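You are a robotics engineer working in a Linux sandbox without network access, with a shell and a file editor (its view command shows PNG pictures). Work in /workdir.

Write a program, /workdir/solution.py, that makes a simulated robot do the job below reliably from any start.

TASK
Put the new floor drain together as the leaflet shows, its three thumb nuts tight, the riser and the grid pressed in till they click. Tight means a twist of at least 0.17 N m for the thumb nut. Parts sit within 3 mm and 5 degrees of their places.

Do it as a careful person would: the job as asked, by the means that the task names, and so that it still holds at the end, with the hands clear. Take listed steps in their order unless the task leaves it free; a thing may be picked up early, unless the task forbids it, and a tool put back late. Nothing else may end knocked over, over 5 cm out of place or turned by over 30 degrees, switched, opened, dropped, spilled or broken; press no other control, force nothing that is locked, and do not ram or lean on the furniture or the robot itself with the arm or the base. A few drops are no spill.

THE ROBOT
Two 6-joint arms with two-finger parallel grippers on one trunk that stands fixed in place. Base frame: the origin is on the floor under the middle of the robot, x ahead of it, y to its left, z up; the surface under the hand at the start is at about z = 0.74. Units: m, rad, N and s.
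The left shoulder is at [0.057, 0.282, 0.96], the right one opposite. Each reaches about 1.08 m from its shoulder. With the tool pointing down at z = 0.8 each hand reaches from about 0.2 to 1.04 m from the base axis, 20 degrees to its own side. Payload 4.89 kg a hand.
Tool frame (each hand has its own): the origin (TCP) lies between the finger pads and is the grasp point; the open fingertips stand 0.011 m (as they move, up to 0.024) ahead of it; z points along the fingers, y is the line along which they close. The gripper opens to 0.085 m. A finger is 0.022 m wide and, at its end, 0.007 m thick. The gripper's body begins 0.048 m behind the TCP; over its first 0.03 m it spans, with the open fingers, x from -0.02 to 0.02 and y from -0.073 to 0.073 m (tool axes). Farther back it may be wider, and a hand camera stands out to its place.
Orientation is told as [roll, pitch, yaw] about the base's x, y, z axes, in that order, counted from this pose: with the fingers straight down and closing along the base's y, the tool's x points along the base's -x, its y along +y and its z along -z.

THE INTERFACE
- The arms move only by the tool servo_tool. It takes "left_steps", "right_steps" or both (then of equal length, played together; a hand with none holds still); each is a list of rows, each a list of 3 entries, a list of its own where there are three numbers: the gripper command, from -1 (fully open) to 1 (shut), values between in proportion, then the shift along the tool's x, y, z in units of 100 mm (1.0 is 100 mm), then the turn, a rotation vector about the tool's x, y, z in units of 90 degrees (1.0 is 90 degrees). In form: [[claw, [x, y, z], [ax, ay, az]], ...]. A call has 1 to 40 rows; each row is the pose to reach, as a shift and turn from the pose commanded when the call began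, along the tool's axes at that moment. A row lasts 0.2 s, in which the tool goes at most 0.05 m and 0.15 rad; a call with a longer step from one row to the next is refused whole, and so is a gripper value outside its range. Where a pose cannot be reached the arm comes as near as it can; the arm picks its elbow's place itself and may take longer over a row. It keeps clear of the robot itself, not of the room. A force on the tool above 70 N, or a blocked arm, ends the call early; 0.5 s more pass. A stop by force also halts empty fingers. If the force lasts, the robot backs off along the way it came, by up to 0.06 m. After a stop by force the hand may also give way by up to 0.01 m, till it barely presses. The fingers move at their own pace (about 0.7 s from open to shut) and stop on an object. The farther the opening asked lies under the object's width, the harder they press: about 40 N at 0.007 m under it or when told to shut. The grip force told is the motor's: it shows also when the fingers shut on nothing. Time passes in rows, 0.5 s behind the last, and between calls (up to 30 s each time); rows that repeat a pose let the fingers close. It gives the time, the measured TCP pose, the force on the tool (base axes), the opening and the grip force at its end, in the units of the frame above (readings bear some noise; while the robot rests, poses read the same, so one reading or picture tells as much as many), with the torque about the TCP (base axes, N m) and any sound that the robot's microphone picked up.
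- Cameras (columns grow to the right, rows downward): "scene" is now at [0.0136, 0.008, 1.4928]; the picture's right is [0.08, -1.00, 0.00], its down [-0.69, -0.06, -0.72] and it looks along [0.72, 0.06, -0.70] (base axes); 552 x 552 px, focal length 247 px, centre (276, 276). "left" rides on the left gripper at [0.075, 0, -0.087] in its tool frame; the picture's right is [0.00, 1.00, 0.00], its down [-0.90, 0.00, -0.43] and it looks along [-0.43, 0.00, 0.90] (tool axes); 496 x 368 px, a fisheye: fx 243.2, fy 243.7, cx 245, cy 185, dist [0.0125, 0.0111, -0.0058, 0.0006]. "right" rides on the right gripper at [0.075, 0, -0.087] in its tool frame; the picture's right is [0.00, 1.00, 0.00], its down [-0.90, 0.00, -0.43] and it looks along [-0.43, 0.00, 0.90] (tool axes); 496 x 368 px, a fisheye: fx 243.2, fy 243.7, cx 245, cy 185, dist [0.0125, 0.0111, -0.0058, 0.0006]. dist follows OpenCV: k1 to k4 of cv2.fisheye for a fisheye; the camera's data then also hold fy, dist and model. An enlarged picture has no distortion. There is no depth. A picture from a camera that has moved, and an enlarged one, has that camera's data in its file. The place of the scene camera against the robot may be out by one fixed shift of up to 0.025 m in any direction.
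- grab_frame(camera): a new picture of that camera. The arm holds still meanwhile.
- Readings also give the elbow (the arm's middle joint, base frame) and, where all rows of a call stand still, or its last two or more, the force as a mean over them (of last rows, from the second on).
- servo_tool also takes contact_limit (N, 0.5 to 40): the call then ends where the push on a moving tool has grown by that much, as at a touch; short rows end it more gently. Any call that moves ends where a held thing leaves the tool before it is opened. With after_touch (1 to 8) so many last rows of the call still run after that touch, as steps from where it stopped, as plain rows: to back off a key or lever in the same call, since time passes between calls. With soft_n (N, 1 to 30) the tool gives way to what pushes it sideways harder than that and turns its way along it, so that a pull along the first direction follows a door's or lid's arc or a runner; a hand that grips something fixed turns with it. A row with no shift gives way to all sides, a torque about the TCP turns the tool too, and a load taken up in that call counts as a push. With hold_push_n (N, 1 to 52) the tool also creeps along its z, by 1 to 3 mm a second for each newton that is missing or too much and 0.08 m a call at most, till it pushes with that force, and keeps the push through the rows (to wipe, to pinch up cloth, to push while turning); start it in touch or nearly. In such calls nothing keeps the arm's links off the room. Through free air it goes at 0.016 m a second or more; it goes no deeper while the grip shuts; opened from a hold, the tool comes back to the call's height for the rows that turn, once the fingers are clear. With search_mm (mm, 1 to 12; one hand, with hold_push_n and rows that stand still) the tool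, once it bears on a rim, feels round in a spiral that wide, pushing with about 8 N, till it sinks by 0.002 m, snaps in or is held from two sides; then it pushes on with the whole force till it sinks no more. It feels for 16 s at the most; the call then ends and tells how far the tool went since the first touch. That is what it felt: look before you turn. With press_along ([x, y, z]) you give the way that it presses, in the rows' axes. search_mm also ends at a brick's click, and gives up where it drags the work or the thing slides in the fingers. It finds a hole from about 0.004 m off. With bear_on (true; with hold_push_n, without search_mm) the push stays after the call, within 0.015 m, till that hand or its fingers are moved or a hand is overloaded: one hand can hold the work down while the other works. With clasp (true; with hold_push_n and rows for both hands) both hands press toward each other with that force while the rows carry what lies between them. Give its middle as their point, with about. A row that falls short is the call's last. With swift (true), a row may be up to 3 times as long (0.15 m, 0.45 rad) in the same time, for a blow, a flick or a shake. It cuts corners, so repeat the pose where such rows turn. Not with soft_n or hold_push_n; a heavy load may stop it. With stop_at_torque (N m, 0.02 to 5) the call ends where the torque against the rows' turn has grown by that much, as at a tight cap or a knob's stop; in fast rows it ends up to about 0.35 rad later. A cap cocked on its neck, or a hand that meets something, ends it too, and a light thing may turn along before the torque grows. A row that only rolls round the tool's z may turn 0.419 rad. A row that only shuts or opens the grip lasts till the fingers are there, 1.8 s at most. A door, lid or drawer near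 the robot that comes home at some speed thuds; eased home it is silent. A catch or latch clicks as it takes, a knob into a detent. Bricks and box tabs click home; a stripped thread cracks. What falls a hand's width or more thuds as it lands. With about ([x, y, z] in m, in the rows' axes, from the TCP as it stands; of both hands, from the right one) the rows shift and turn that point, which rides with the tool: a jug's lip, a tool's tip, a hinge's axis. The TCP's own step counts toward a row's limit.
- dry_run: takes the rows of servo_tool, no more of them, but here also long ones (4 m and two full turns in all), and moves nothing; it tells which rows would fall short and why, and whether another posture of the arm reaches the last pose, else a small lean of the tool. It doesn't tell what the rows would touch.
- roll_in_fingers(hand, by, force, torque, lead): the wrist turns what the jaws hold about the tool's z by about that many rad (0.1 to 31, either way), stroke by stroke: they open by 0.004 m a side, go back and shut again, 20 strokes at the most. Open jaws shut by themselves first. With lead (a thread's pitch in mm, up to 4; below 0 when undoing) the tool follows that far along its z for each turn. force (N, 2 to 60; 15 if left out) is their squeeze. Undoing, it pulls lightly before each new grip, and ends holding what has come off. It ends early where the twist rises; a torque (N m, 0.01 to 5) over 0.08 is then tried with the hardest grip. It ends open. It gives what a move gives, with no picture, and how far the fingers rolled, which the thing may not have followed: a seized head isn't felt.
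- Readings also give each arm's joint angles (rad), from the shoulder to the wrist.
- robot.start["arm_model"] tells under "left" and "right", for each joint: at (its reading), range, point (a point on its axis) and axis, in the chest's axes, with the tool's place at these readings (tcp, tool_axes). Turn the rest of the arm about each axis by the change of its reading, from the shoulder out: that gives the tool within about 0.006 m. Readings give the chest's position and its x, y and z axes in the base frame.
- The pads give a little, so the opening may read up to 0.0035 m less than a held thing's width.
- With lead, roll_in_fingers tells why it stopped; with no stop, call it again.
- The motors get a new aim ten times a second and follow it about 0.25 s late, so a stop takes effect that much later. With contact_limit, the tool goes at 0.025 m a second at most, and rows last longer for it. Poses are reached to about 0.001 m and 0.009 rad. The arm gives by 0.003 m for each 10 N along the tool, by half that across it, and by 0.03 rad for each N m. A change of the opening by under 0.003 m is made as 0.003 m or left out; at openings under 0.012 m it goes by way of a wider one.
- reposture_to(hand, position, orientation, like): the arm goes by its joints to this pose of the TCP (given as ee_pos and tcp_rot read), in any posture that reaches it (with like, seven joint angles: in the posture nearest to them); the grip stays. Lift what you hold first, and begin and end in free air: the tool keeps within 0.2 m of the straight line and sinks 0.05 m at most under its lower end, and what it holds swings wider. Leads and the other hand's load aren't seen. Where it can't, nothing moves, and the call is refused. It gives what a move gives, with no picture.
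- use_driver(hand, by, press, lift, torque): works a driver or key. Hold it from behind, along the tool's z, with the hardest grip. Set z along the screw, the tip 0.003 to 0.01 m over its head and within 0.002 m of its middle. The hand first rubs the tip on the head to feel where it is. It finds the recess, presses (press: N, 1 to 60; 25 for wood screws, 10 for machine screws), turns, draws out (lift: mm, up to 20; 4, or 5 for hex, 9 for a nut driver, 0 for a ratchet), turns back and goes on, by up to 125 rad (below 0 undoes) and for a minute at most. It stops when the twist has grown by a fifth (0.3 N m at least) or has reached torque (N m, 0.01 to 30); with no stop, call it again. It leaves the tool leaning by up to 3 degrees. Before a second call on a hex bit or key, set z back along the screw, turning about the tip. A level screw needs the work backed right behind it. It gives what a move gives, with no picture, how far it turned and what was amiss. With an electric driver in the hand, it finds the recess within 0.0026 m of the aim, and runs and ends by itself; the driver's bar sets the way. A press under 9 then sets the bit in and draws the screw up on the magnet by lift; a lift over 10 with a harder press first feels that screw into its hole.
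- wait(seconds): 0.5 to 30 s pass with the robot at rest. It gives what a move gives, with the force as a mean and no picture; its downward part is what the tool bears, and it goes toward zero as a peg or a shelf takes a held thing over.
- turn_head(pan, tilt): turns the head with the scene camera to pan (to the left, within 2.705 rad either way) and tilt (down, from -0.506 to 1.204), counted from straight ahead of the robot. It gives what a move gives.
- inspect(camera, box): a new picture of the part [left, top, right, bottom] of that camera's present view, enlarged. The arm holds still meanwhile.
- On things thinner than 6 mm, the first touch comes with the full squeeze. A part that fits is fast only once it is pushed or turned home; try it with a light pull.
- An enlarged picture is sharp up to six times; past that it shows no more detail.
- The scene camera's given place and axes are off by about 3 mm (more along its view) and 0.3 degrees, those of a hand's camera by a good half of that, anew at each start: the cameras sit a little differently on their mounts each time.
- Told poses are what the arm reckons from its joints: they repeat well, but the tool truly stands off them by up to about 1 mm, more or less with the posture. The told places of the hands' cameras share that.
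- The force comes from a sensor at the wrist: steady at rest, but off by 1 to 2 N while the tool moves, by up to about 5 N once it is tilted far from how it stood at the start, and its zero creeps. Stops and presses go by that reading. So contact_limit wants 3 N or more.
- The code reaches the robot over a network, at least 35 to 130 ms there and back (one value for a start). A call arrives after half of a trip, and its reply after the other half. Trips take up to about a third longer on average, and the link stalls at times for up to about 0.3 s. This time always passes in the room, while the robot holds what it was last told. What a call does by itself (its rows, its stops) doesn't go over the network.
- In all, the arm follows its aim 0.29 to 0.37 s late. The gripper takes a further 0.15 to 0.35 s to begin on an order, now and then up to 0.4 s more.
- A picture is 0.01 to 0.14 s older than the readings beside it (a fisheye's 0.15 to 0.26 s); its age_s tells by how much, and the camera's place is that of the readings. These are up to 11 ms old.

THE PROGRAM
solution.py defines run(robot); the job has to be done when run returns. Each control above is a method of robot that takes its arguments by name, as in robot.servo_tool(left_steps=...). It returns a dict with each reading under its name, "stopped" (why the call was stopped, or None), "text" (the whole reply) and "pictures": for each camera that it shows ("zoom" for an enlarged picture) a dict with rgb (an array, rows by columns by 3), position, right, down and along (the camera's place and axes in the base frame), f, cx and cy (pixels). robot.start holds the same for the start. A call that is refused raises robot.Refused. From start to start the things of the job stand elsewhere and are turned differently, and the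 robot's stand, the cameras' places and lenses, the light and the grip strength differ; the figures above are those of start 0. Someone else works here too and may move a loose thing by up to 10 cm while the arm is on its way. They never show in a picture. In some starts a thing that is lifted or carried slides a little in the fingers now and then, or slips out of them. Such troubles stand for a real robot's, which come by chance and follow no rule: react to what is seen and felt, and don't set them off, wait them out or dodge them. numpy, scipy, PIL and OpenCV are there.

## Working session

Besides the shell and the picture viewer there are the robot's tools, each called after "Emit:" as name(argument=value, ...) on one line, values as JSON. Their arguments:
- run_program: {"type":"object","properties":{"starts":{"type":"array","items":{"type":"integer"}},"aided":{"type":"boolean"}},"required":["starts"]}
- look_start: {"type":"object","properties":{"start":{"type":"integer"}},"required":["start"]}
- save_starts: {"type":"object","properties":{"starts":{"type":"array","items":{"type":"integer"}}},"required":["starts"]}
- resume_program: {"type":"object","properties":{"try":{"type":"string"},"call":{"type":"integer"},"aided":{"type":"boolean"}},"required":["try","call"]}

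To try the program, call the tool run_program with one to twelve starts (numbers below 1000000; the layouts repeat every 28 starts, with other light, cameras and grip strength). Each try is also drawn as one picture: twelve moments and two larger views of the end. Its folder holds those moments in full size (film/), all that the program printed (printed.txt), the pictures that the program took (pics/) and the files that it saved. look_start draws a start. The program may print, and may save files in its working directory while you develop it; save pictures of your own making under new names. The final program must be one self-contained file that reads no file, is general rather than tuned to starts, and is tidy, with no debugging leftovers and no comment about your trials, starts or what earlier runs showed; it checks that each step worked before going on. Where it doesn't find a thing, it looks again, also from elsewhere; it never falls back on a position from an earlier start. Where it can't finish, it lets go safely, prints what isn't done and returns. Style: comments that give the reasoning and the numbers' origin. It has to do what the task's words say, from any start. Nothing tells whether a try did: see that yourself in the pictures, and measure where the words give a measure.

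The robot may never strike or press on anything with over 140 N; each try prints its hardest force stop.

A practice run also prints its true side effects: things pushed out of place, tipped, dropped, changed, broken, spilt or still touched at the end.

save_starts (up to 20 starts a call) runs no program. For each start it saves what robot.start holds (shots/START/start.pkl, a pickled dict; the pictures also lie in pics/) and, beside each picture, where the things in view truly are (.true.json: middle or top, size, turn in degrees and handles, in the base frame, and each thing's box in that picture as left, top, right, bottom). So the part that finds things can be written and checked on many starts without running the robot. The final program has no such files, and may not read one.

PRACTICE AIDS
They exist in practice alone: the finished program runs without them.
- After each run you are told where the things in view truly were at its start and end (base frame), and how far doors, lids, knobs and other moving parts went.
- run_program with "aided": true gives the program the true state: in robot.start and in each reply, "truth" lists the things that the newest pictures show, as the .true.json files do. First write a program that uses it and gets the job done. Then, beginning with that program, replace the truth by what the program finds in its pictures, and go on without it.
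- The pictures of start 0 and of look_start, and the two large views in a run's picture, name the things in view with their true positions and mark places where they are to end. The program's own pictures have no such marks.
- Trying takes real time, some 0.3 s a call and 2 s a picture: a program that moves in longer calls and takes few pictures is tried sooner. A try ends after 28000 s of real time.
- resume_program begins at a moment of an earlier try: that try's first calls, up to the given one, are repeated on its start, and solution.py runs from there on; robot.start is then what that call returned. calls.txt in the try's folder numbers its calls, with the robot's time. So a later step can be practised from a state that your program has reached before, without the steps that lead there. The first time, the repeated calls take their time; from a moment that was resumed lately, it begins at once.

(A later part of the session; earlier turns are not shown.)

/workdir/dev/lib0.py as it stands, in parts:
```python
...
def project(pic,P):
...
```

```bash
cd /workdir; cat dev/meas.py dev/mont.py; ls runs/011_start1 runs/011_start1/pics; cat shots/1/pics/000_scene.true.json | head -c 5000
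```

```text
import pickle,numpy as np,cv2,sys
sys.path.insert(0,'dev')
from lib0 import *
D='runs/003_start0/'
def L(n): return pickle.load(open(D+n+'.pkl','rb'))
def ray(p,uv):
    uv=np.atleast_2d(uv).astype(float)
    return (uv[:,:1]-p['cx'])/p['f']*p['right']+(uv[:,1:]-p['cy'])/p['f']*p['down']+p['along']
def onz(p,uv,z):
    d=ray(p,uv); return p['position']+d*((z-p['position'][2])/d[:,2:])
def tri(ps,uvs):
    A=np.zeros((3,3));b=np.zeros(3)
    for p,uv in zip(ps,uvs):
        d=ray(p,uv)[0]; d/=np.linalg.norm(d); M=np.eye(3)-np.outer(d,d); A+=M; b+=M@p['position']
    return np.linalg.solve(A,b)
def circ(p,nearuv,faruv,z=None):
    pass
def draw(p,c,circles,S=2):
    im=cv2.resize(p['rgb'],None,fx=S,fy=S,interpolation=cv2.INTER_CUBIC)
    im=np.clip(255*(im/255.)**0.6,0,255).astype(np.uint8)
    a=np.linspace(0,2*np.pi,60,endpoint=False)
    for r,z in circles:
        P=np.stack([c[0]+r*np.cos(a),c[1]+r*np.sin(a),z+0*a],1)
        for u in project(p,P): cv2.circle(im,(int(round(u[0]*S)),int(round(u[1]*S))),1,(255,0,0),-1)
    return im
if __name__=='__main__':
    np.set_printoptions(precision=4,suppress=True)
    a,b=L('drain_pot_-44'),L('drain_pot_50')
    for ua,ub in [((177,139),(166,248)),((421,218),(415,292)),((233,385),(233,366))]: print('stud top',tri([a,b],[ua,ub]))
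    for ua,ub in [((184,147),(168,213)),((405,219),(414,262)),((235,372),(233,339))]: print('stud foot',tri([a,b],[ua,ub]))
    a,b=L('clamp_ring_-44'),L('clamp_ring_50')
    for ua,ub in [((291,89),(301,143)),((93,290),(96,280)),((366,361),(356,316))]: print('hole',tri([a,b],[ua,ub]))
    print(onz(a,[(58,247),(443,247),(133,247),(368,247),(282,89),(300,89)],0.76))
    a=L('drain_pot_-44')
    print('pot',onz(a,[(118,243),(434,243),(172,245),(380,245),(179,245),(373,245)],0.795))
    print('seat',onz(a,[(220,245),(330,245),(225,245),(325,245)],0.752))
    a=L('flange_seal_-44'); print('seal',onz(a,[(70,241),(422,241),(96,241),(396,241)],0.757))
    a=L('drain_riser_-44'); print('riser',onz(a,[(46,249),(449,249),(57,249),(438,249)],0.824))
    print(onz(a,[(80,249),(416,249)],0.816)); print(onz(a,[(102,249),(395,249),(197,249),(301,249)],0.78))
    a=L('drain_grid_-44'); print('grid',onz(a,[(64,250),(431,250)],0.745),onz(a,[(189,250),(305,250)],0.757))
    a=L('trap_cup_-44'); print('cup',onz(a,[(84,246),(412,246),(101,246),(395,246)],0.784))
    a=L('hair_sieve_-44'); print('sieve',onz(a,[(83,222),(437,222)],0.754),onz(a,[(221,254),(285,254)],0.769))
    a=L('thumb_nut_-30'); print('nut',onz(a,[(147,248),(357,248),(222,250),(280,250)],0.757))
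import sys,numpy as np
from PIL import Image
out,cols=sys.argv[1],int(sys.argv[2]); fs=sys.argv[3:]
import os
S=int(os.environ.get('S',496))
ims=[]
for f in fs:
    im=Image.open(f).convert('RGB'); im.thumbnail((S,S)); c=Image.new('RGB',(S,S)); c.paste(im,(0,0)); ims.append(np.array(c))
while len(ims)%cols: ims.append(ims[0]*0)
Image.fromarray(np.vstack([np.hstack(ims[i:i+cols]) for i in range(0,len(ims),cols)])).save(out)
runs/011_start1:
calls.txt
data.pkl
film
film.png
pics
printed.txt
solution.py

runs/011_start1/pics:
000_left.json
000_left.png
000_right.json
000_right.png
000_scene.json
000_scene.png
003_left.json
003_left.png
004_right.json
004_right.png
010_zoom.json
010_zoom.png
012_zoom.json
012_zoom.png
017_zoom.json
017_zoom.png
022_zoom.json
022_zoom.png
027_zoom.json
027_zoom.png
032_zoom.json
032_zoom.png
037_zoom.json
037_zoom.png
041_zoom.json
041_zoom.png
047_zoom.json
047_zoom.png
049_zoom.json
049_zoom.png
054_zoom.json
054_zoom.png
059_zoom.json
059_zoom.png
063_zoom.json
063_zoom.png
{"time_s": 0.0, "things": [{"name": "drain pot", "centre": [0.863, 0.062, 0.777], "size": [0.152, 0.174, 0.075], "yaw": -90.0, "tilt": 0, "foot_top_z": [0.74, 0.815], "box": [252, 217, 289, 248]}, {"name": "trap cup", "centre": [1.04, 0.004, 0.762], "size": [0.056, 0.056, 0.044], "yaw": -44.0, "tilt": 0, "foot_top_z": [0.74, 0.784], "box": [279, 203, 291, 217]}, {"name": "flange seal", "centre": [0.928, -0.163, 0.754], "size": [0.119, 0.119, 0.005], "yaw": -97.0, "tilt": 0, "foot_top_z": [0.752, 0.757], "box": [309, 219, 336, 236]}, {"name": "clamp ring", "centre": [0.902, 0.372, 0.756], "size": [0.152, 0.15, 0.008], "yaw": -64.0, "tilt": 0, "foot_top_z": [0.752, 0.76], "box": [184, 216, 219, 240]}, {"name": "hair sieve", "centre": [1.078, 0.265, 0.754], "size": [0.083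, 0.083, 0.029], "yaw": -14.0, "tilt": 0, "foot_top_z": [0.74, 0.769], "box": [223, 201, 241, 213]}, {"name": "thumb nut", "centre": [0.942, 0.175, 0.748], "size": [0.024, 0.024, 0.017], "yaw": -96.0, "tilt": 0, "foot_top_z": [0.74, 0.757]}, {"name": "thumb nut", "centre": [0.808, 0.199, 0.748], "size": [0.024, 0.024, 0.017], "yaw": 2.0, "tilt": 0, "foot_top_z": [0.74, 0.757]}, {"name": "thumb nut", "centre": [0.722, 0.132, 0.748], "size": [0.024, 0.024, 0.017], "yaw": -173.0, "tilt": 0, "foot_top_z": [0.74, 0.757], "box": [248, 256, 254, 262]}, {"name": "drain riser", "centre": [0.759, -0.166, 0.782], "size": [0.1, 0.1, 0.084], "yaw": 114.0, "tilt": 0, "foot_top_z": [0.74, 0.824], "box": [315, 233, 342, 260]}, {"name": "drain grid", "centre": [0.86, -0.368, 0.748], "size": [0.093, 0.093, 0.017], "yaw": 120.0, "tilt": 0, "foot_top_z": [0.74, 0.757], "box": [360, 234, 382, 249]}, {"name": "ring rest", "centre": [0.902, 0.372, 0.746], "size": [0.08, 0.15, 0.012], "yaw": -64.0, "tilt": 0, "foot_top_z": [0.74, 0.752], "box": [192, 222, 215, 243]}]}
```

```bash
cd /workdir; S=496 python dev/mont.py /tmp/a.png 4 runs/011_start{1,2,3,6,7,10}/pics/00{3_left,4_right}.png
```

```text
(no output)
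```

View /tmp/a.png

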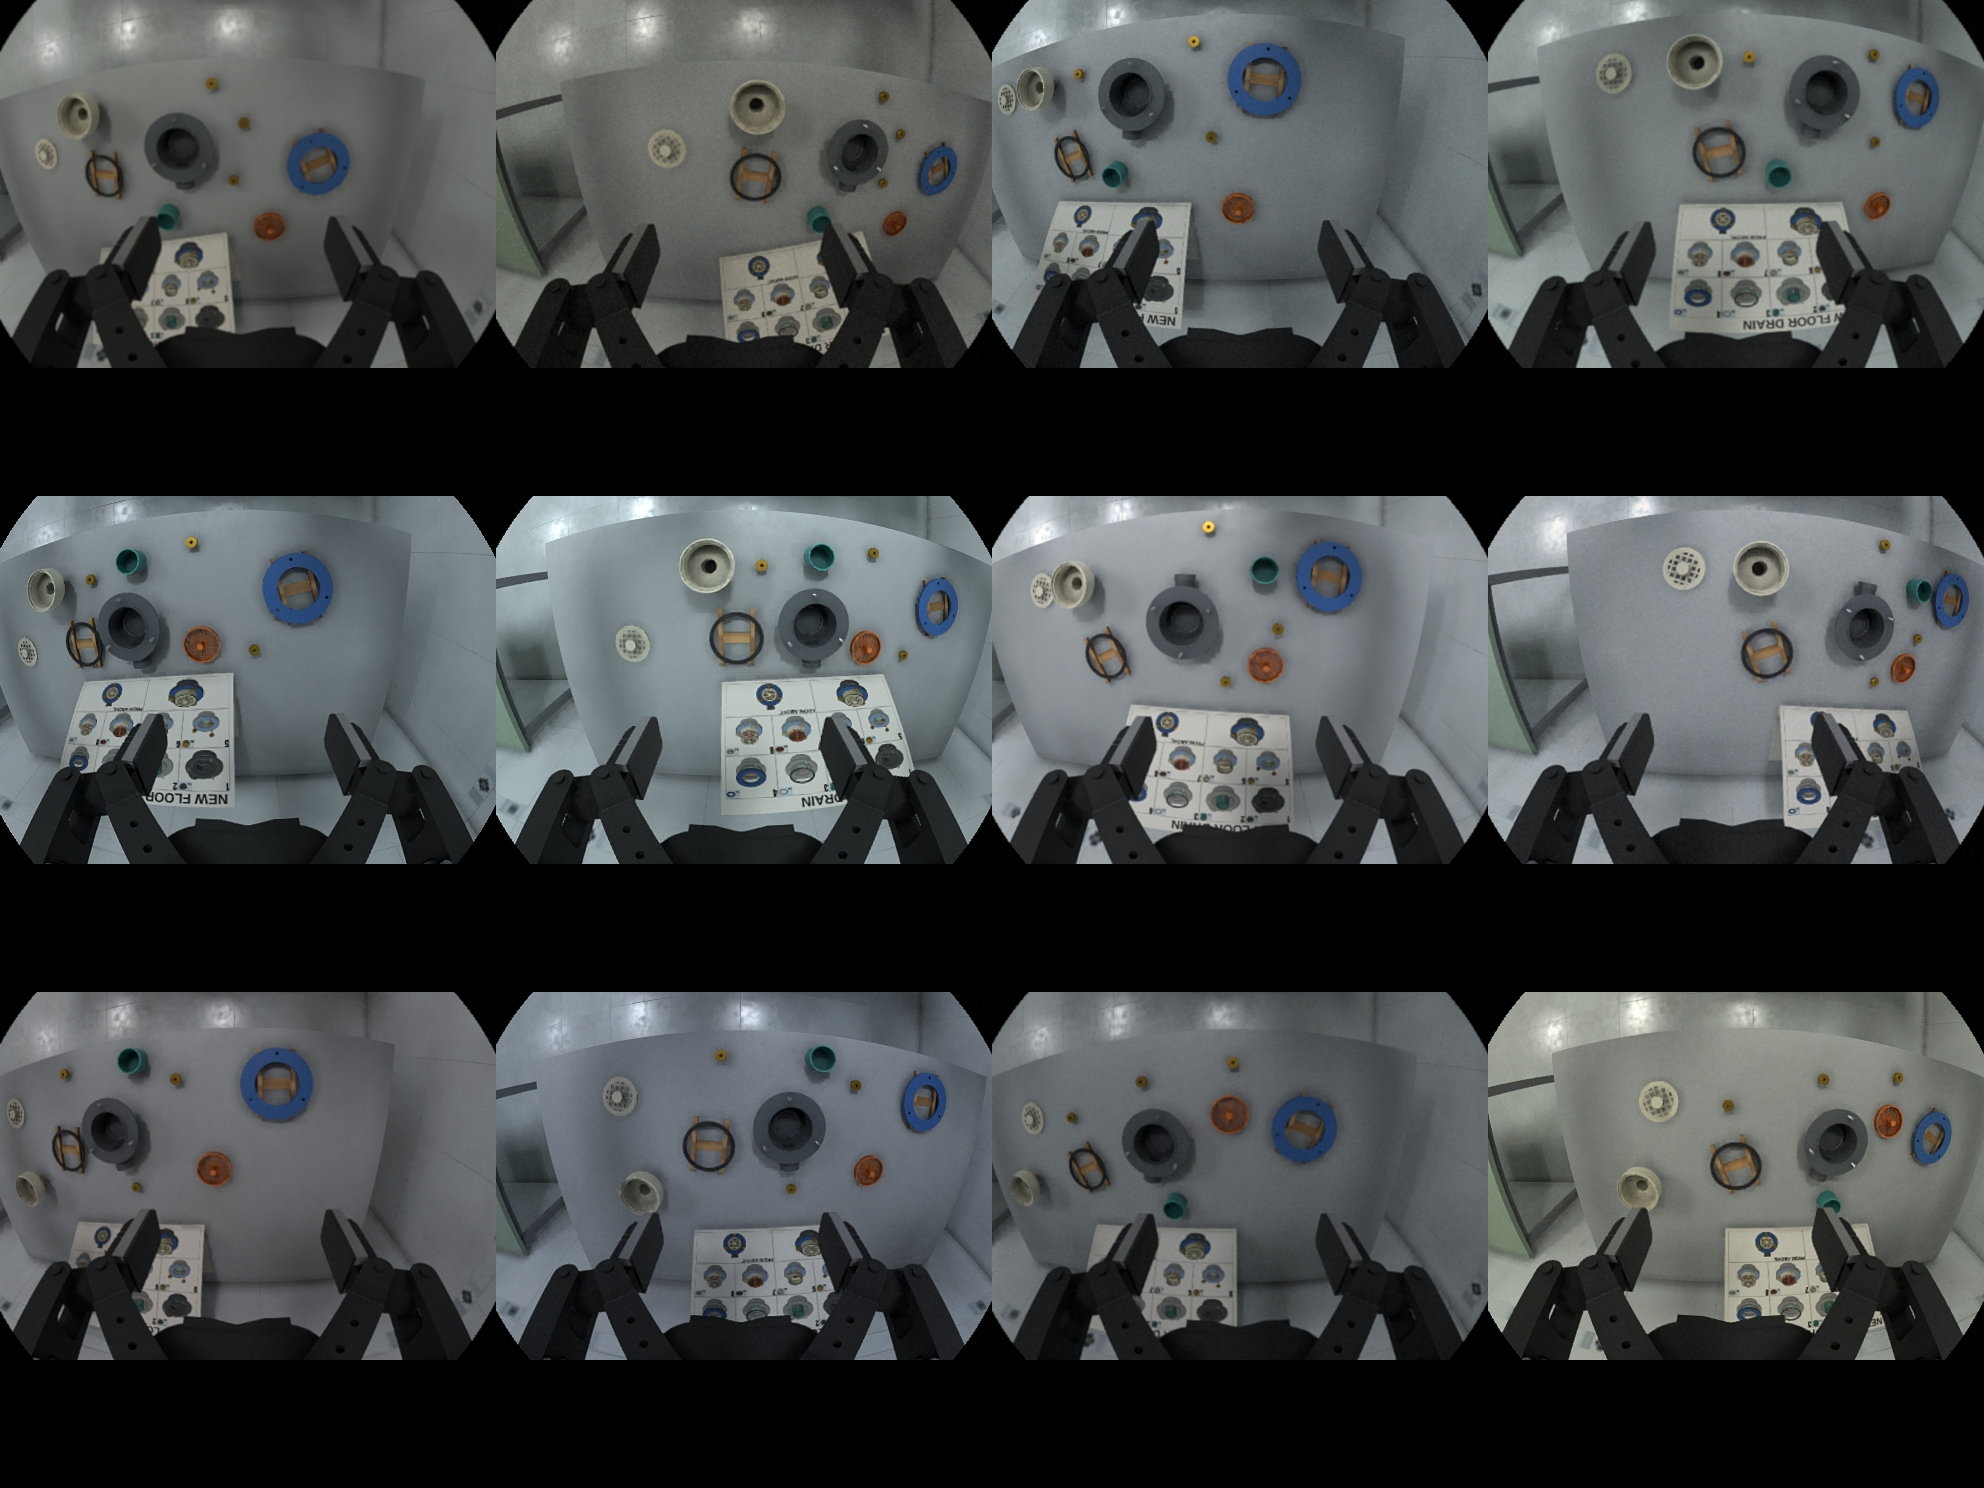

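```bash
cd /workdir; S=330 python dev/mont.py /tmp/a.png 6 runs/011_start{1,3}/pics/*zoom.png; S=330 python dev/mont.py /tmp/b.png 6 runs/011_start{7,10}/pics/*zoom.png
```

```text
(no output)
```

View /tmp/a.png

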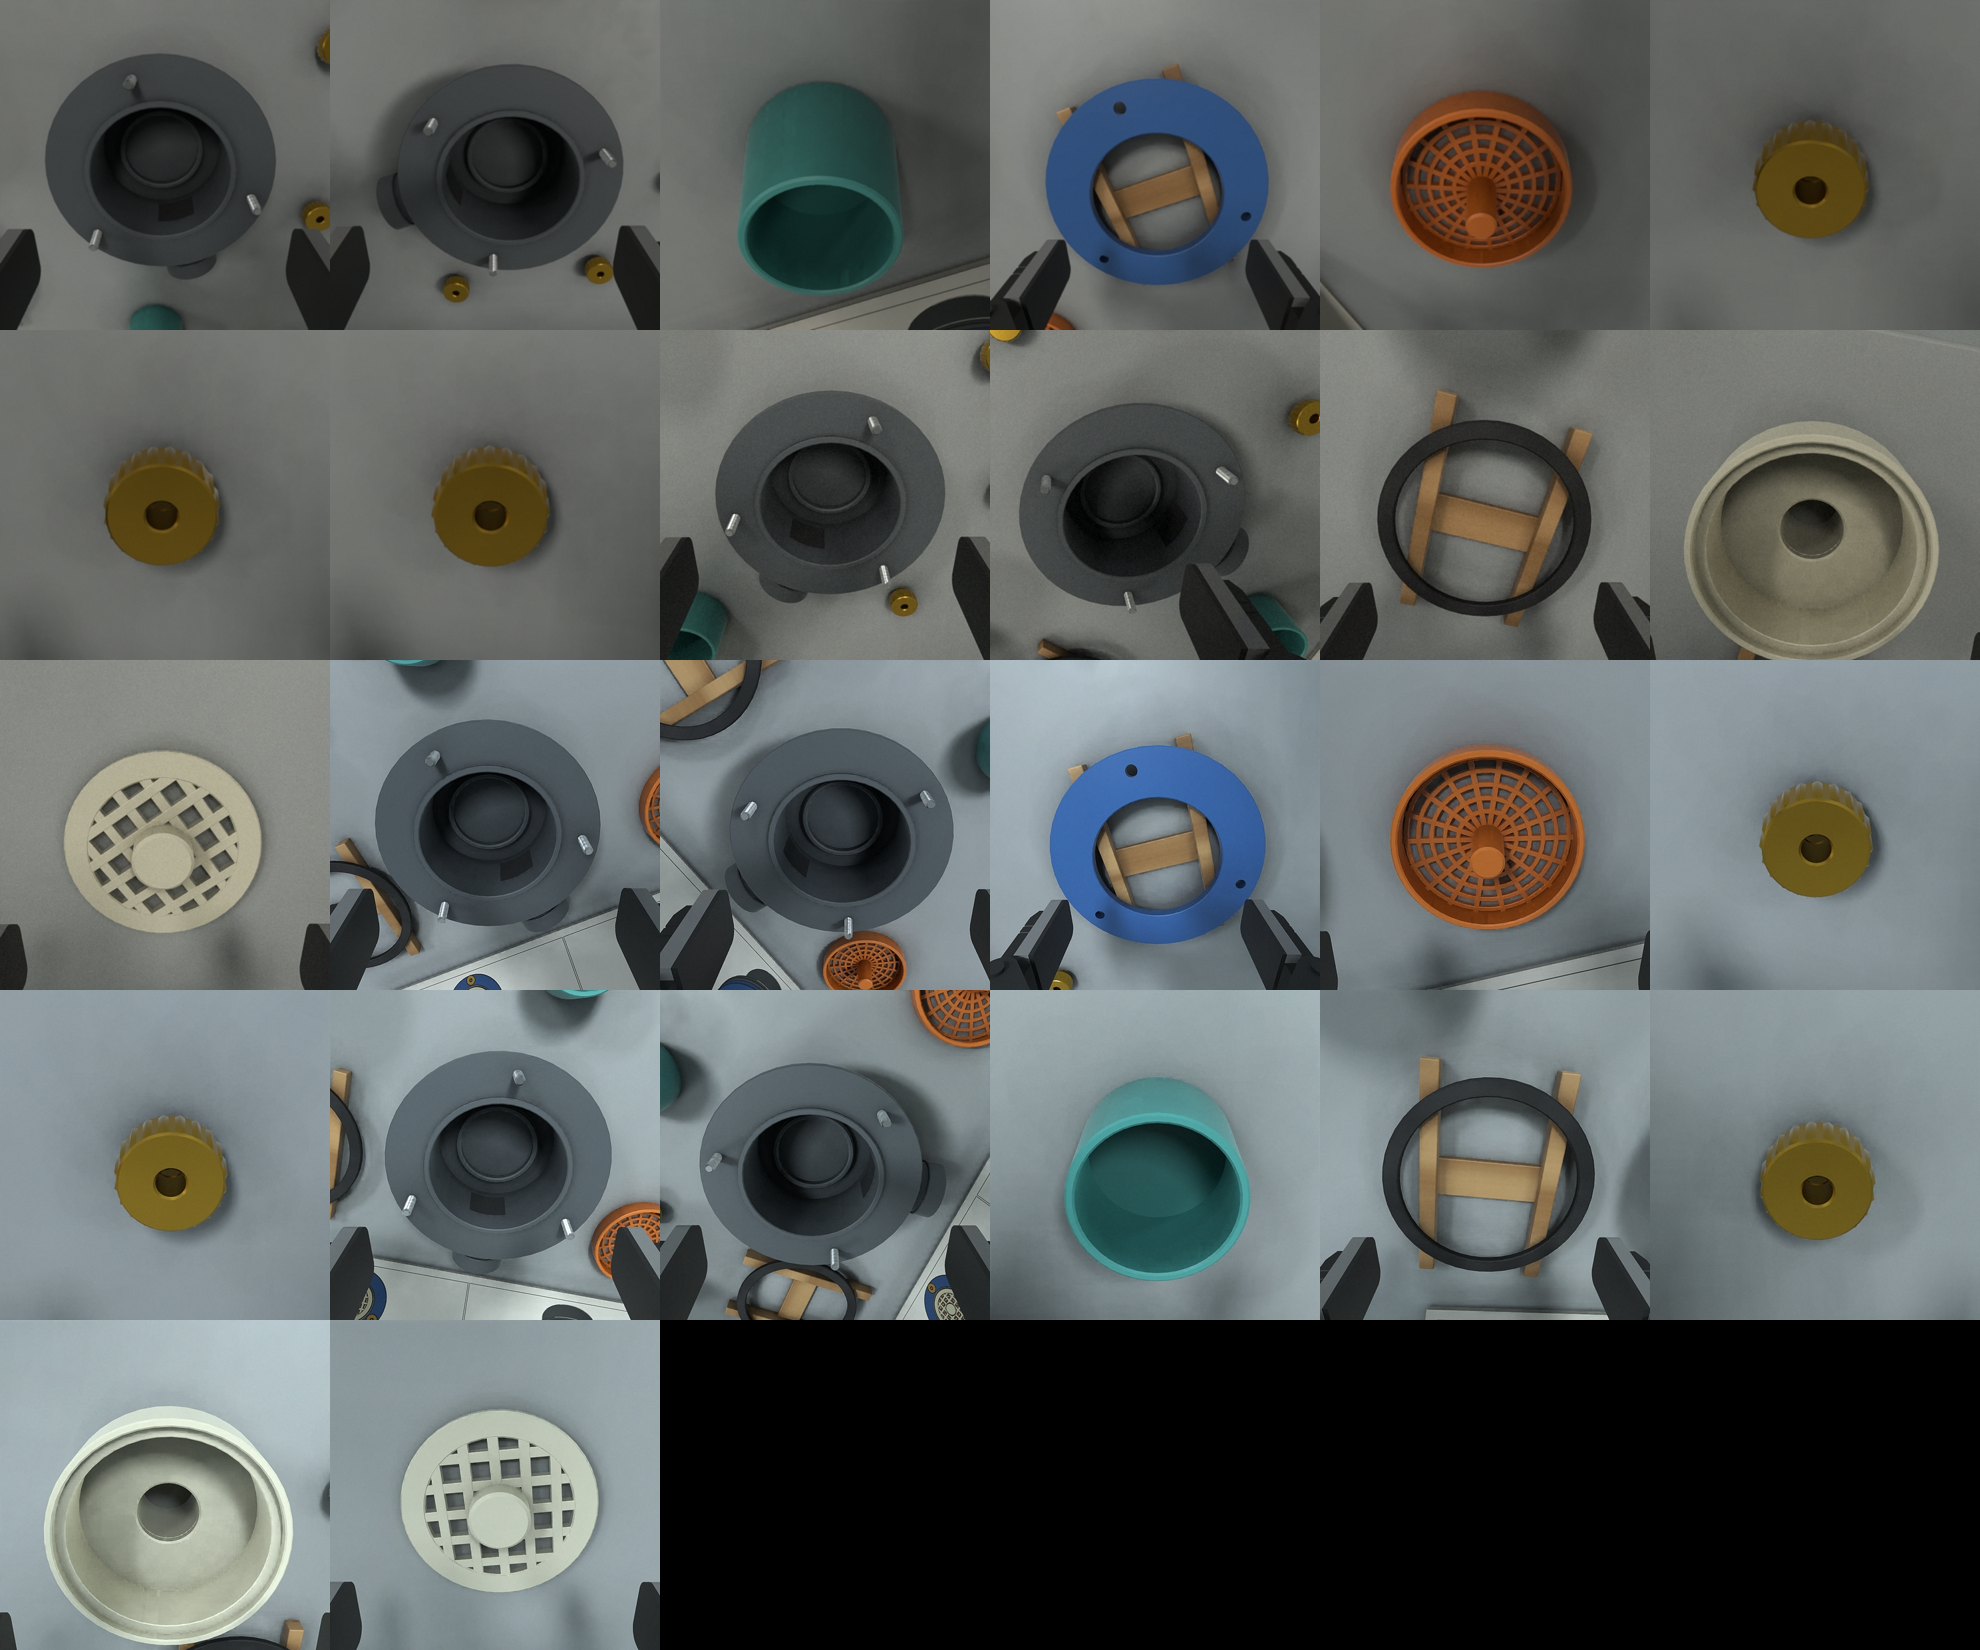

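```bash
cd /workdir; ls runs/005_start0/pics/*.png runs/006_start0/pics/*.png runs/007_start0/pics/*.png runs/009_start0/pics/*.png runs/010_start0/pics/*.png | grep -v scene | grep -v 000_ | tr '\n' ' '; S=330 python dev/mont.py /tmp/a.png 6 $(ls runs/007_start0/pics/*.png runs/010_start0/pics/*.png | grep -v scene | grep -v 000_ | head -30)
python - <<'E'
import json,glob,numpy as np
for s in range(14):
    T={}
    for f in glob.glob(f'shots/{s}/pics/*.true.json'):
        for t in json.load(open(f))['things']: T[(t['name'],tuple(t['centre']))]=t
    print(s,' '.join(f"{n.split()[-1]}({c[0]:.2f},{c[1]:.2f})" for (n,c),t in sorted(T.items()) if 'rest' not in n), [(t['yaw'],t['size']) for (n,c),t in T.items() if 'leaf' in n])
E
```

```text
runs/005_start0/pics/034_left.png runs/005_start0/pics/039_left.png runs/005_start0/pics/050_right.png runs/005_start0/pics/052_right.png runs/005_start0/pics/054_zoom.png runs/005_start0/pics/057_right.png runs/005_start0/pics/060_right.png runs/005_start0/pics/065_right.png runs/005_start0/pics/066_zoom.png runs/005_start0/pics/073_left.png runs/005_start0/pics/076_left.png runs/005_start0/pics/080_left.png runs/005_start0/pics/083_left.png runs/006_start0/pics/028_right.png runs/006_start0/pics/033_right.png runs/006_start0/pics/034_zoom.png runs/006_start0/pics/043_left.png runs/006_start0/pics/047_left.png runs/006_start0/pics/051_left.png runs/006_start0/pics/056_left.png runs/006_start0/pics/057_zoom.png runs/006_start0/pics/063_left.png runs/006_start0/pics/064_zoom.png runs/006_start0/pics/067_left.png runs/006_start0/pics/068_zoom.png runs/006_start0/pics/072_left.png runs/006_start0/pics/073_zoom.png runs/007_start0/pics/027_right.png runs/007_start0/pics/032_right.png runs/007_start0/pics/033_zoom.png runs/007_start0/pics/041_left.png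 runs/007_start0/pics/045_left.png runs/007_start0/pics/048_left.png runs/007_start0/pics/053_left.png runs/007_start0/pics/054_zoom.png runs/007_start0/pics/060_left.png runs/007_start0/pics/061_zoom.png runs/007_start0/pics/064_left.png runs/007_start0/pics/065_zoom.png runs/007_start0/pics/069_left.png runs/007_start0/pics/070_zoom.png runs/009_start0/pics/078_zoom.png runs/009_start0/pics/106_right.png runs/009_start0/pics/107_zoom.png runs/009_start0/pics/126_right.png runs/009_start0/pics/127_left.png runs/009_start0/pics/128_zoom.png runs/010_start0/pics/133_zoom.png runs/010_start0/pics/156_right.png runs/010_start0/pics/161_right.png runs/010_start0/pics/187_left.png runs/010_start0/pics/196_left.png runs/010_start0/pics/197_zoom.png runs/010_start0/pics/205_right.png runs/010_start0/pics/209_right.png runs/010_start0/pics/222_right.png runs/010_start0/pics/223_zoom.png 0 ring(0.70,0.41) grid(0.70,-0.25) pot(0.77,0.07) riser(0.68,-0.12) seal(0.84,-0.14) sieve(0.94,0.15) nut(0.60,0.08) nut(0.74,0.25) nut(0.96,0.35) cup(0.83,0.25) []
1 ring(0.90,0.37) grid(0.86,-0.37) pot(0.86,0.06) riser(0.76,-0.17) seal(0.93,-0.16) sieve(1.08,0.27) nut(0.72,0.13) nut(0.81,0.20) nut(0.94,0.17) cup(1.04,0.00) []
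2 ring(0.71,0.26) grid(0.68,-0.47) pot(0.74,-0.02) riser(0.68,-0.27) seal(0.87,-0.23) sieve(1.02,0.20) nut(0.63,0.11) nut(0.67,-0.17) nut(0.83,0.14) cup(0.92,-0.10) []
3 ring(0.74,0.31) grid(0.86,-0.46) pot(0.82,-0.05) riser(0.69,-0.26) seal(0.85,-0.21) sieve(0.86,0.10) nut(0.64,0.09) nut(0.69,-0.16) nut(0.88,0.22) cup(0.67,-0.04) []
4 ring(0.84,0.23) grid(0.67,-0.46) pot(0.77,-0.06) riser(0.68,-0.27) seal(0.86,-0.30) sieve(0.92,-0.06) nut(0.62,-0.17) nut(0.65,0.01) nut(0.69,0.07) cup(0.62,-0.10) []
5 ring(0.74,0.35) grid(0.68,-0.14) pot(0.86,0.02) riser(0.70,-0.29) seal(0.89,-0.17) sieve(0.88,0.31) nut(0.61,0.30) nut(0.65,0.20) nut(0.69,-0.00) cup(0.73,0.19) []
6 ring(0.71,0.40) grid(0.69,-0.30) pot(0.79,0.09) riser(0.70,-0.15) seal(0.88,-0.12) sieve(0.92,0.27) nut(0.61,0.14) nut(0.83,0.29) nut(0.95,0.17) cup(0.70,0.26) []
7 ring(0.74,0.27) grid(0.75,-0.48) pot(0.83,-0.10) riser(0.96,-0.43) seal(0.87,-0.27) sieve(0.93,0.13) nut(0.67,-0.24) nut(0.72,0.06) nut(0.98,-0.08) cup(0.67,-0.04) []
8 ring(0.78,0.22) grid(0.80,-0.45) pot(0.81,-0.09) riser(0.75,-0.28) seal(0.90,-0.31) sieve(0.98,-0.06) nut(0.67,-0.15) nut(0.80,0.05) nut(0.88,0.03) cup(1.04,0.13) []
9 ring(0.67,0.28) grid(0.75,-0.47) pot(0.76,0.03) riser(0.70,-0.21) seal(0.86,-0.26) sieve(0.94,0.23) nut(0.64,0.13) nut(0.65,-0.12) nut(0.71,-0.12) cup(0.91,0.09) []
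10 ring(0.83,0.35) grid(0.77,-0.36) pot(0.86,0.02) riser(0.96,-0.41) seal(0.93,-0.19) sieve(0.80,0.19) nut(0.69,0.19) nut(0.72,-0.01) nut(0.79,-0.21) cup(1.02,0.05) []
11 ring(0.76,0.30) grid(0.86,-0.41) pot(0.74,0.03) riser(0.69,-0.29) seal(0.89,-0.16) sieve(0.93,0.12) nut(0.61,-0.11) nut(0.62,-0.02) nut(0.72,-0.16) cup(0.71,0.16) []
12 ring(0.74,0.31) grid(0.79,-0.39) pot(0.74,0.10) riser(0.67,-0.24) seal(0.88,-0.23) sieve(0.95,-0.09) nut(0.61,0.17) nut(0.66,-0.08) nut(0.87,0.33) cup(0.94,0.09) []
13 ring(0.77,0.27) grid(0.76,-0.48) pot(0.75,0.03) riser(0.71,-0.28) seal(0.87,-0.21) sieve(0.97,0.22) nut(0.61,-0.04) nut(0.63,0.19) nut(0.69,-0.16) cup(0.90,0.01) []
```

View /tmp/a.png

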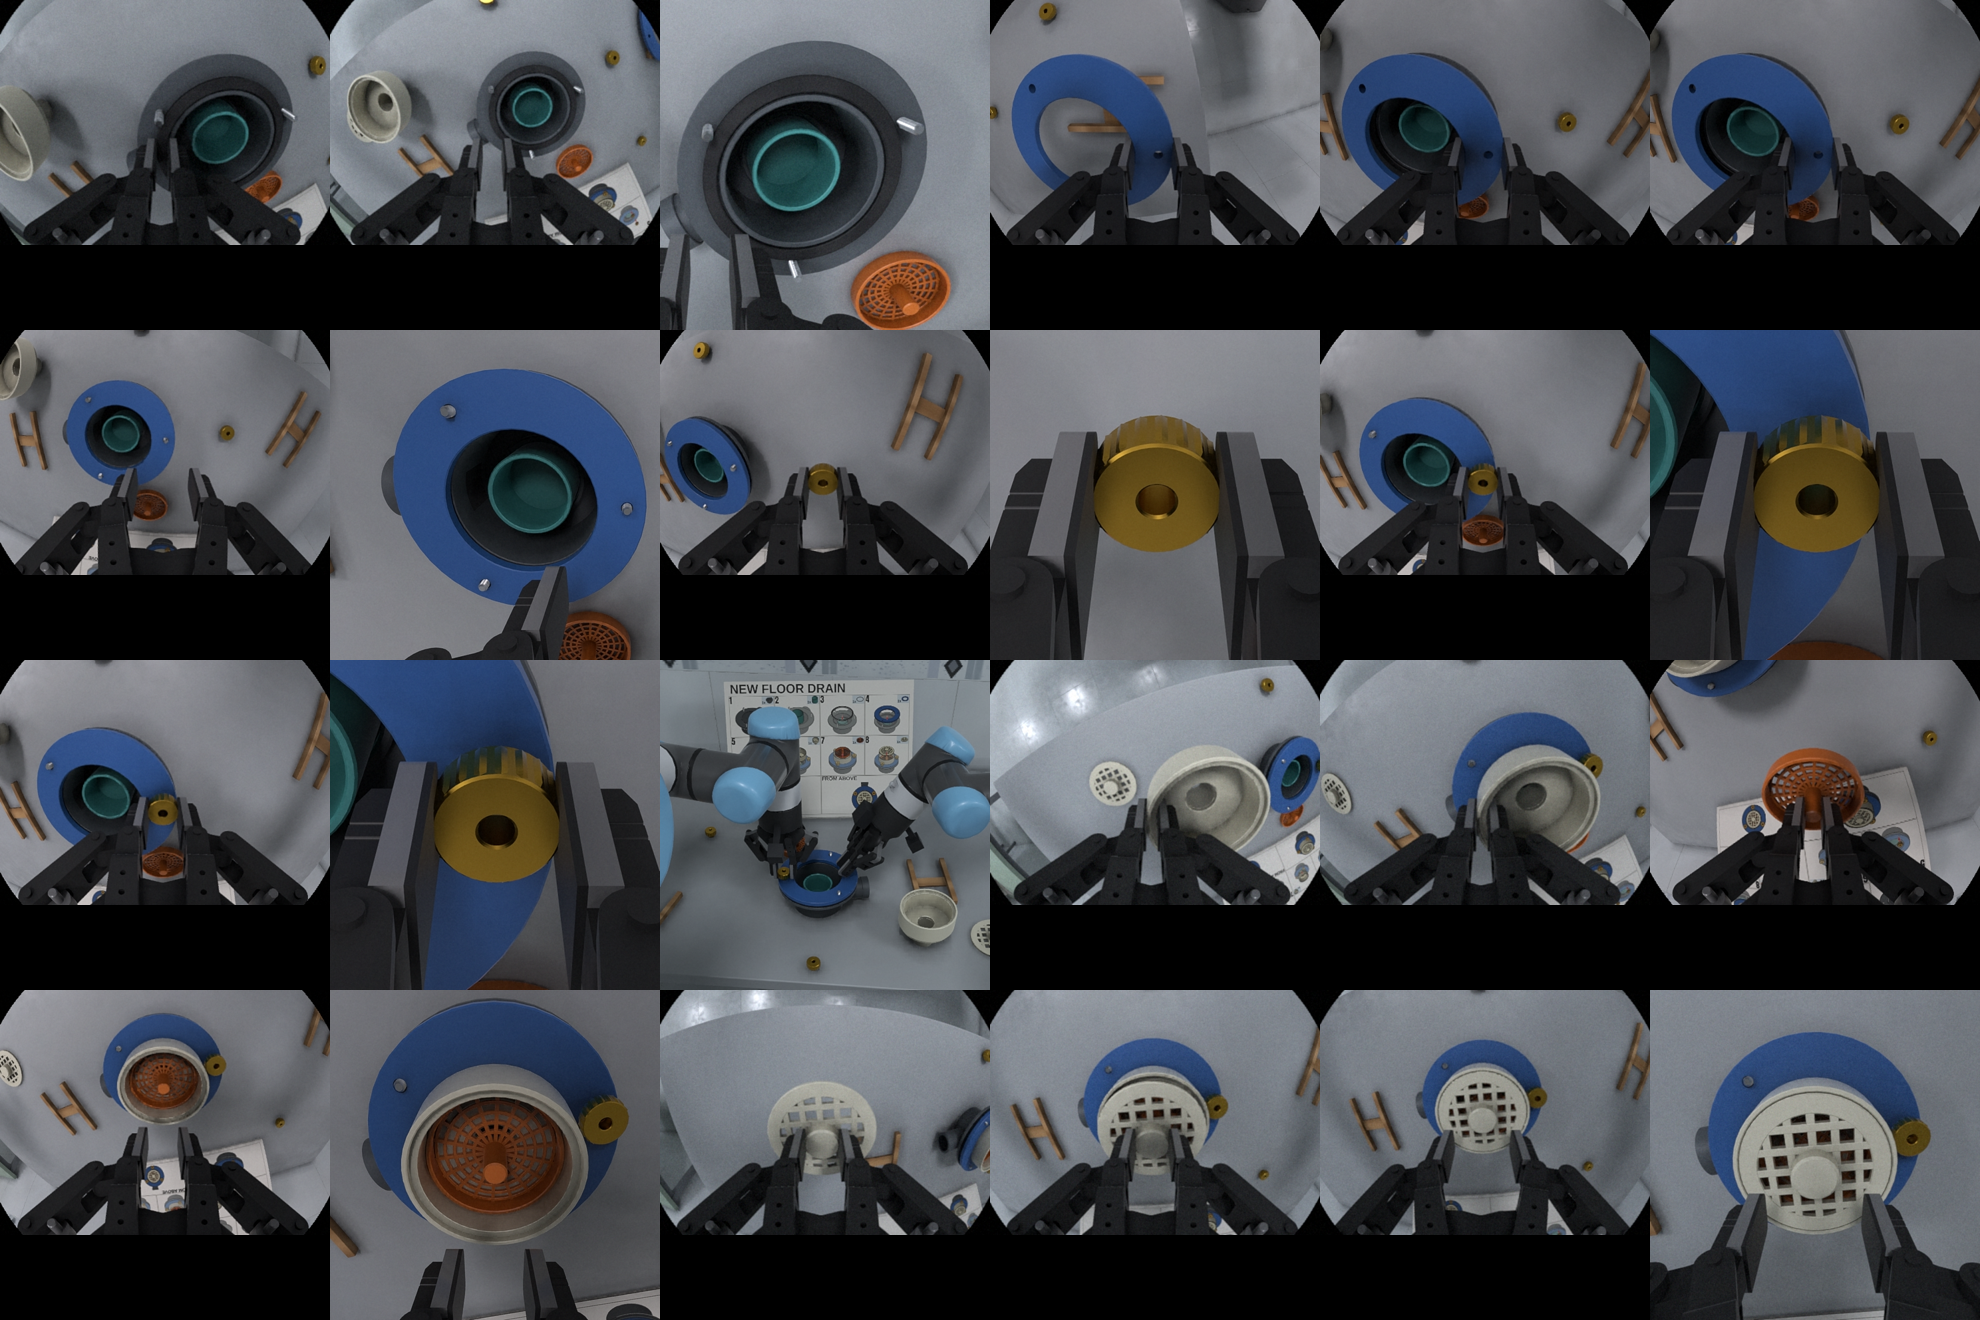

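```bash
cd /workdir; mkdir -p src; cat > dev/col.py <<'E'
import pickle,numpy as np,cv2,sys
sys.path.insert(0,'dev')
from lib0 import project
np.set_printoptions(precision=2,suppress=True,linewidth=200)
ring={'drain pot':(0.07,0.056),'trap cup':(0.0265,0.044),'flange seal':(0.055,0.017),'clamp ring':(0.055,0.02),'hair sieve':(0.003,0.029),'thumb nut':(0.008,0.017),'drain riser':(0.0485,0.084),'drain grid':(0.041,0.0045)}
out={}
for s in (1,2,3,6,7,10):
    D=pickle.load(open(f'runs/011_start{s}/data.pkl','rb'))
    W={}
    for d in D:
        im=d['pic']['rgb'].astype(float)
        if d['tag']=='survey':
            W[d['hand']]=np.median(im[60:200,120:380].reshape(-1,3),0); print(s,d['hand'],W[d['hand']], {k:v for k,v in d['pic'].items() if k!='rgb'} if s==1 else '');continue
        ts=[t for t in d['truth'] if t['name']==d['tag']]
        t=min(ts,key=lambda t:np.linalg.norm(project(d['pic'],t['centre'])[0]-248))
        c=np.array(t['centre'])
        if d['tag']=='drain pot': y=np.radians(t['yaw']+90); c[:2]-=0.011*np.array([np.cos(y),np.sin(y)])
        r,h=ring[d['tag']]; a=np.linspace(0,6.28,60)
        uv=project(d['pic'],np.stack([c[0]+r*np.cos(a),c[1]+r*np.sin(a),0.74+h+0*a],1)).astype(int).clip(0,495)
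        col=np.median(im[uv[:,1],uv[:,0]],0); tab=np.median(np.concatenate([im[:30].reshape(-1,3),im[:300,:20].reshape(-1,3),im[:300,-20:].reshape(-1,3)]),0)
        w=W[d['hand']]; n=col/w; tn=tab/w
        out.setdefault(d['tag'],[]).append([np.log(n[0]/n[1]),np.log(n[2]/n[1]),np.log(n.mean()/tn.mean()),np.log(tn[0]/tn[1]),np.log(tn[2]/tn[1]),np.log(tn.mean())])
for k,v in out.items():
    v=np.array(v); print(k,'mean',v.mean(0),'min',v.min(0),'max',v.max(0))
E
python dev/col.py
```

```text
1 left [ 99. 101.  98.] {'position': array([0.7 , 0.2 , 1.27]), 'right': array([-0.,  1.,  0.]), 'down': array([ 0.9 , -0.  ,  0.43]), 'along': array([ 0.43,  0.  , -0.9 ]), 'f': 243.2, 'cx': 245.0, 'cy': 185.0, 'fy': 243.7, 'dist': array([ 0.01,  0.01, -0.01,  0.  ]), 'model': 'fisheye', 'age_s': 0.184}
1 right [106. 108. 102.] {'position': array([ 0.7 , -0.2 ,  1.27]), 'right': array([0., 1., 0.]), 'down': array([ 0.9 , -0.  ,  0.43]), 'along': array([ 0.43,  0.  , -0.9 ]), 'f': 243.2, 'cx': 245.0, 'cy': 185.0, 'fy': 243.7, 'dist': array([ 0.01,  0.01, -0.01,  0.  ]), 'model': 'fisheye', 'age_s': 0.158}
2 left [101. 108. 111.] 
2 right [108. 114. 113.] 
3 left [105. 114. 120.] 
3 right [130. 142. 144.] 
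6 left [123. 127. 131.] 
6 right [133. 137. 141.] 
7 left [ 99. 100. 105.] 
7 right [102. 109. 117.] 
10 left [85. 89. 92.] 
10 right [131. 134. 126.] 
drain pot mean [-0.04  0.03 -0.59  0.01 -0.    0.17] min [-0.05  0.01 -0.65 -0.01 -0.02  0.01] max [-0.02  0.06 -0.47  0.05  0.01  0.32]
trap cup mean [-0.53 -0.03 -0.24 -0.01  0.    0.07] min [-0.64 -0.05 -0.46 -0.01 -0.   -0.25] max [-0.24 -0.02  0.11 -0.    0.01  0.21]
clamp ring mean [-0.48  0.48 -0.47 -0.   -0.    0.23] min [-0.52  0.45 -0.52 -0.03 -0.02  0.07] max [-0.44  0.5  -0.41  0.    0.01  0.41]
hair sieve mean [ 0.64 -0.82 -0.24  0.01 -0.01  0.16] min [ 0.62 -0.85 -0.27 -0.01 -0.02  0.05] max [ 0.66 -0.78 -0.21  0.02  0.    0.23]
thumb nut mean [ 0.26 -1.21 -0.68  0.   -0.    0.17] min [ 0.25 -1.31 -0.81 -0.01 -0.02  0.01] max [ 0.28 -1.11 -0.45  0.01  0.01  0.31]
flange seal mean [ 0.02  0.02 -1.26  0.    0.01  0.14] min [-0.   -0.01 -1.3  -0.01 -0.    0.05] max [ 0.05  0.04 -1.18  0.01  0.02  0.19]
drain riser mean [ 0.03 -0.08  0.08  0.    0.01  0.2 ] min [-0.01 -0.1  -0.14 -0.01  0.    0.07] max [ 0.05 -0.    0.22  0.    0.01  0.3 ]
drain grid mean [ 0.04 -0.1   0.19 -0.    0.01  0.12] min [ 0.04 -0.11  0.16 -0.01  0.    0.  ] max [ 0.05 -0.1   0.22  0.    0.02  0.26]
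```

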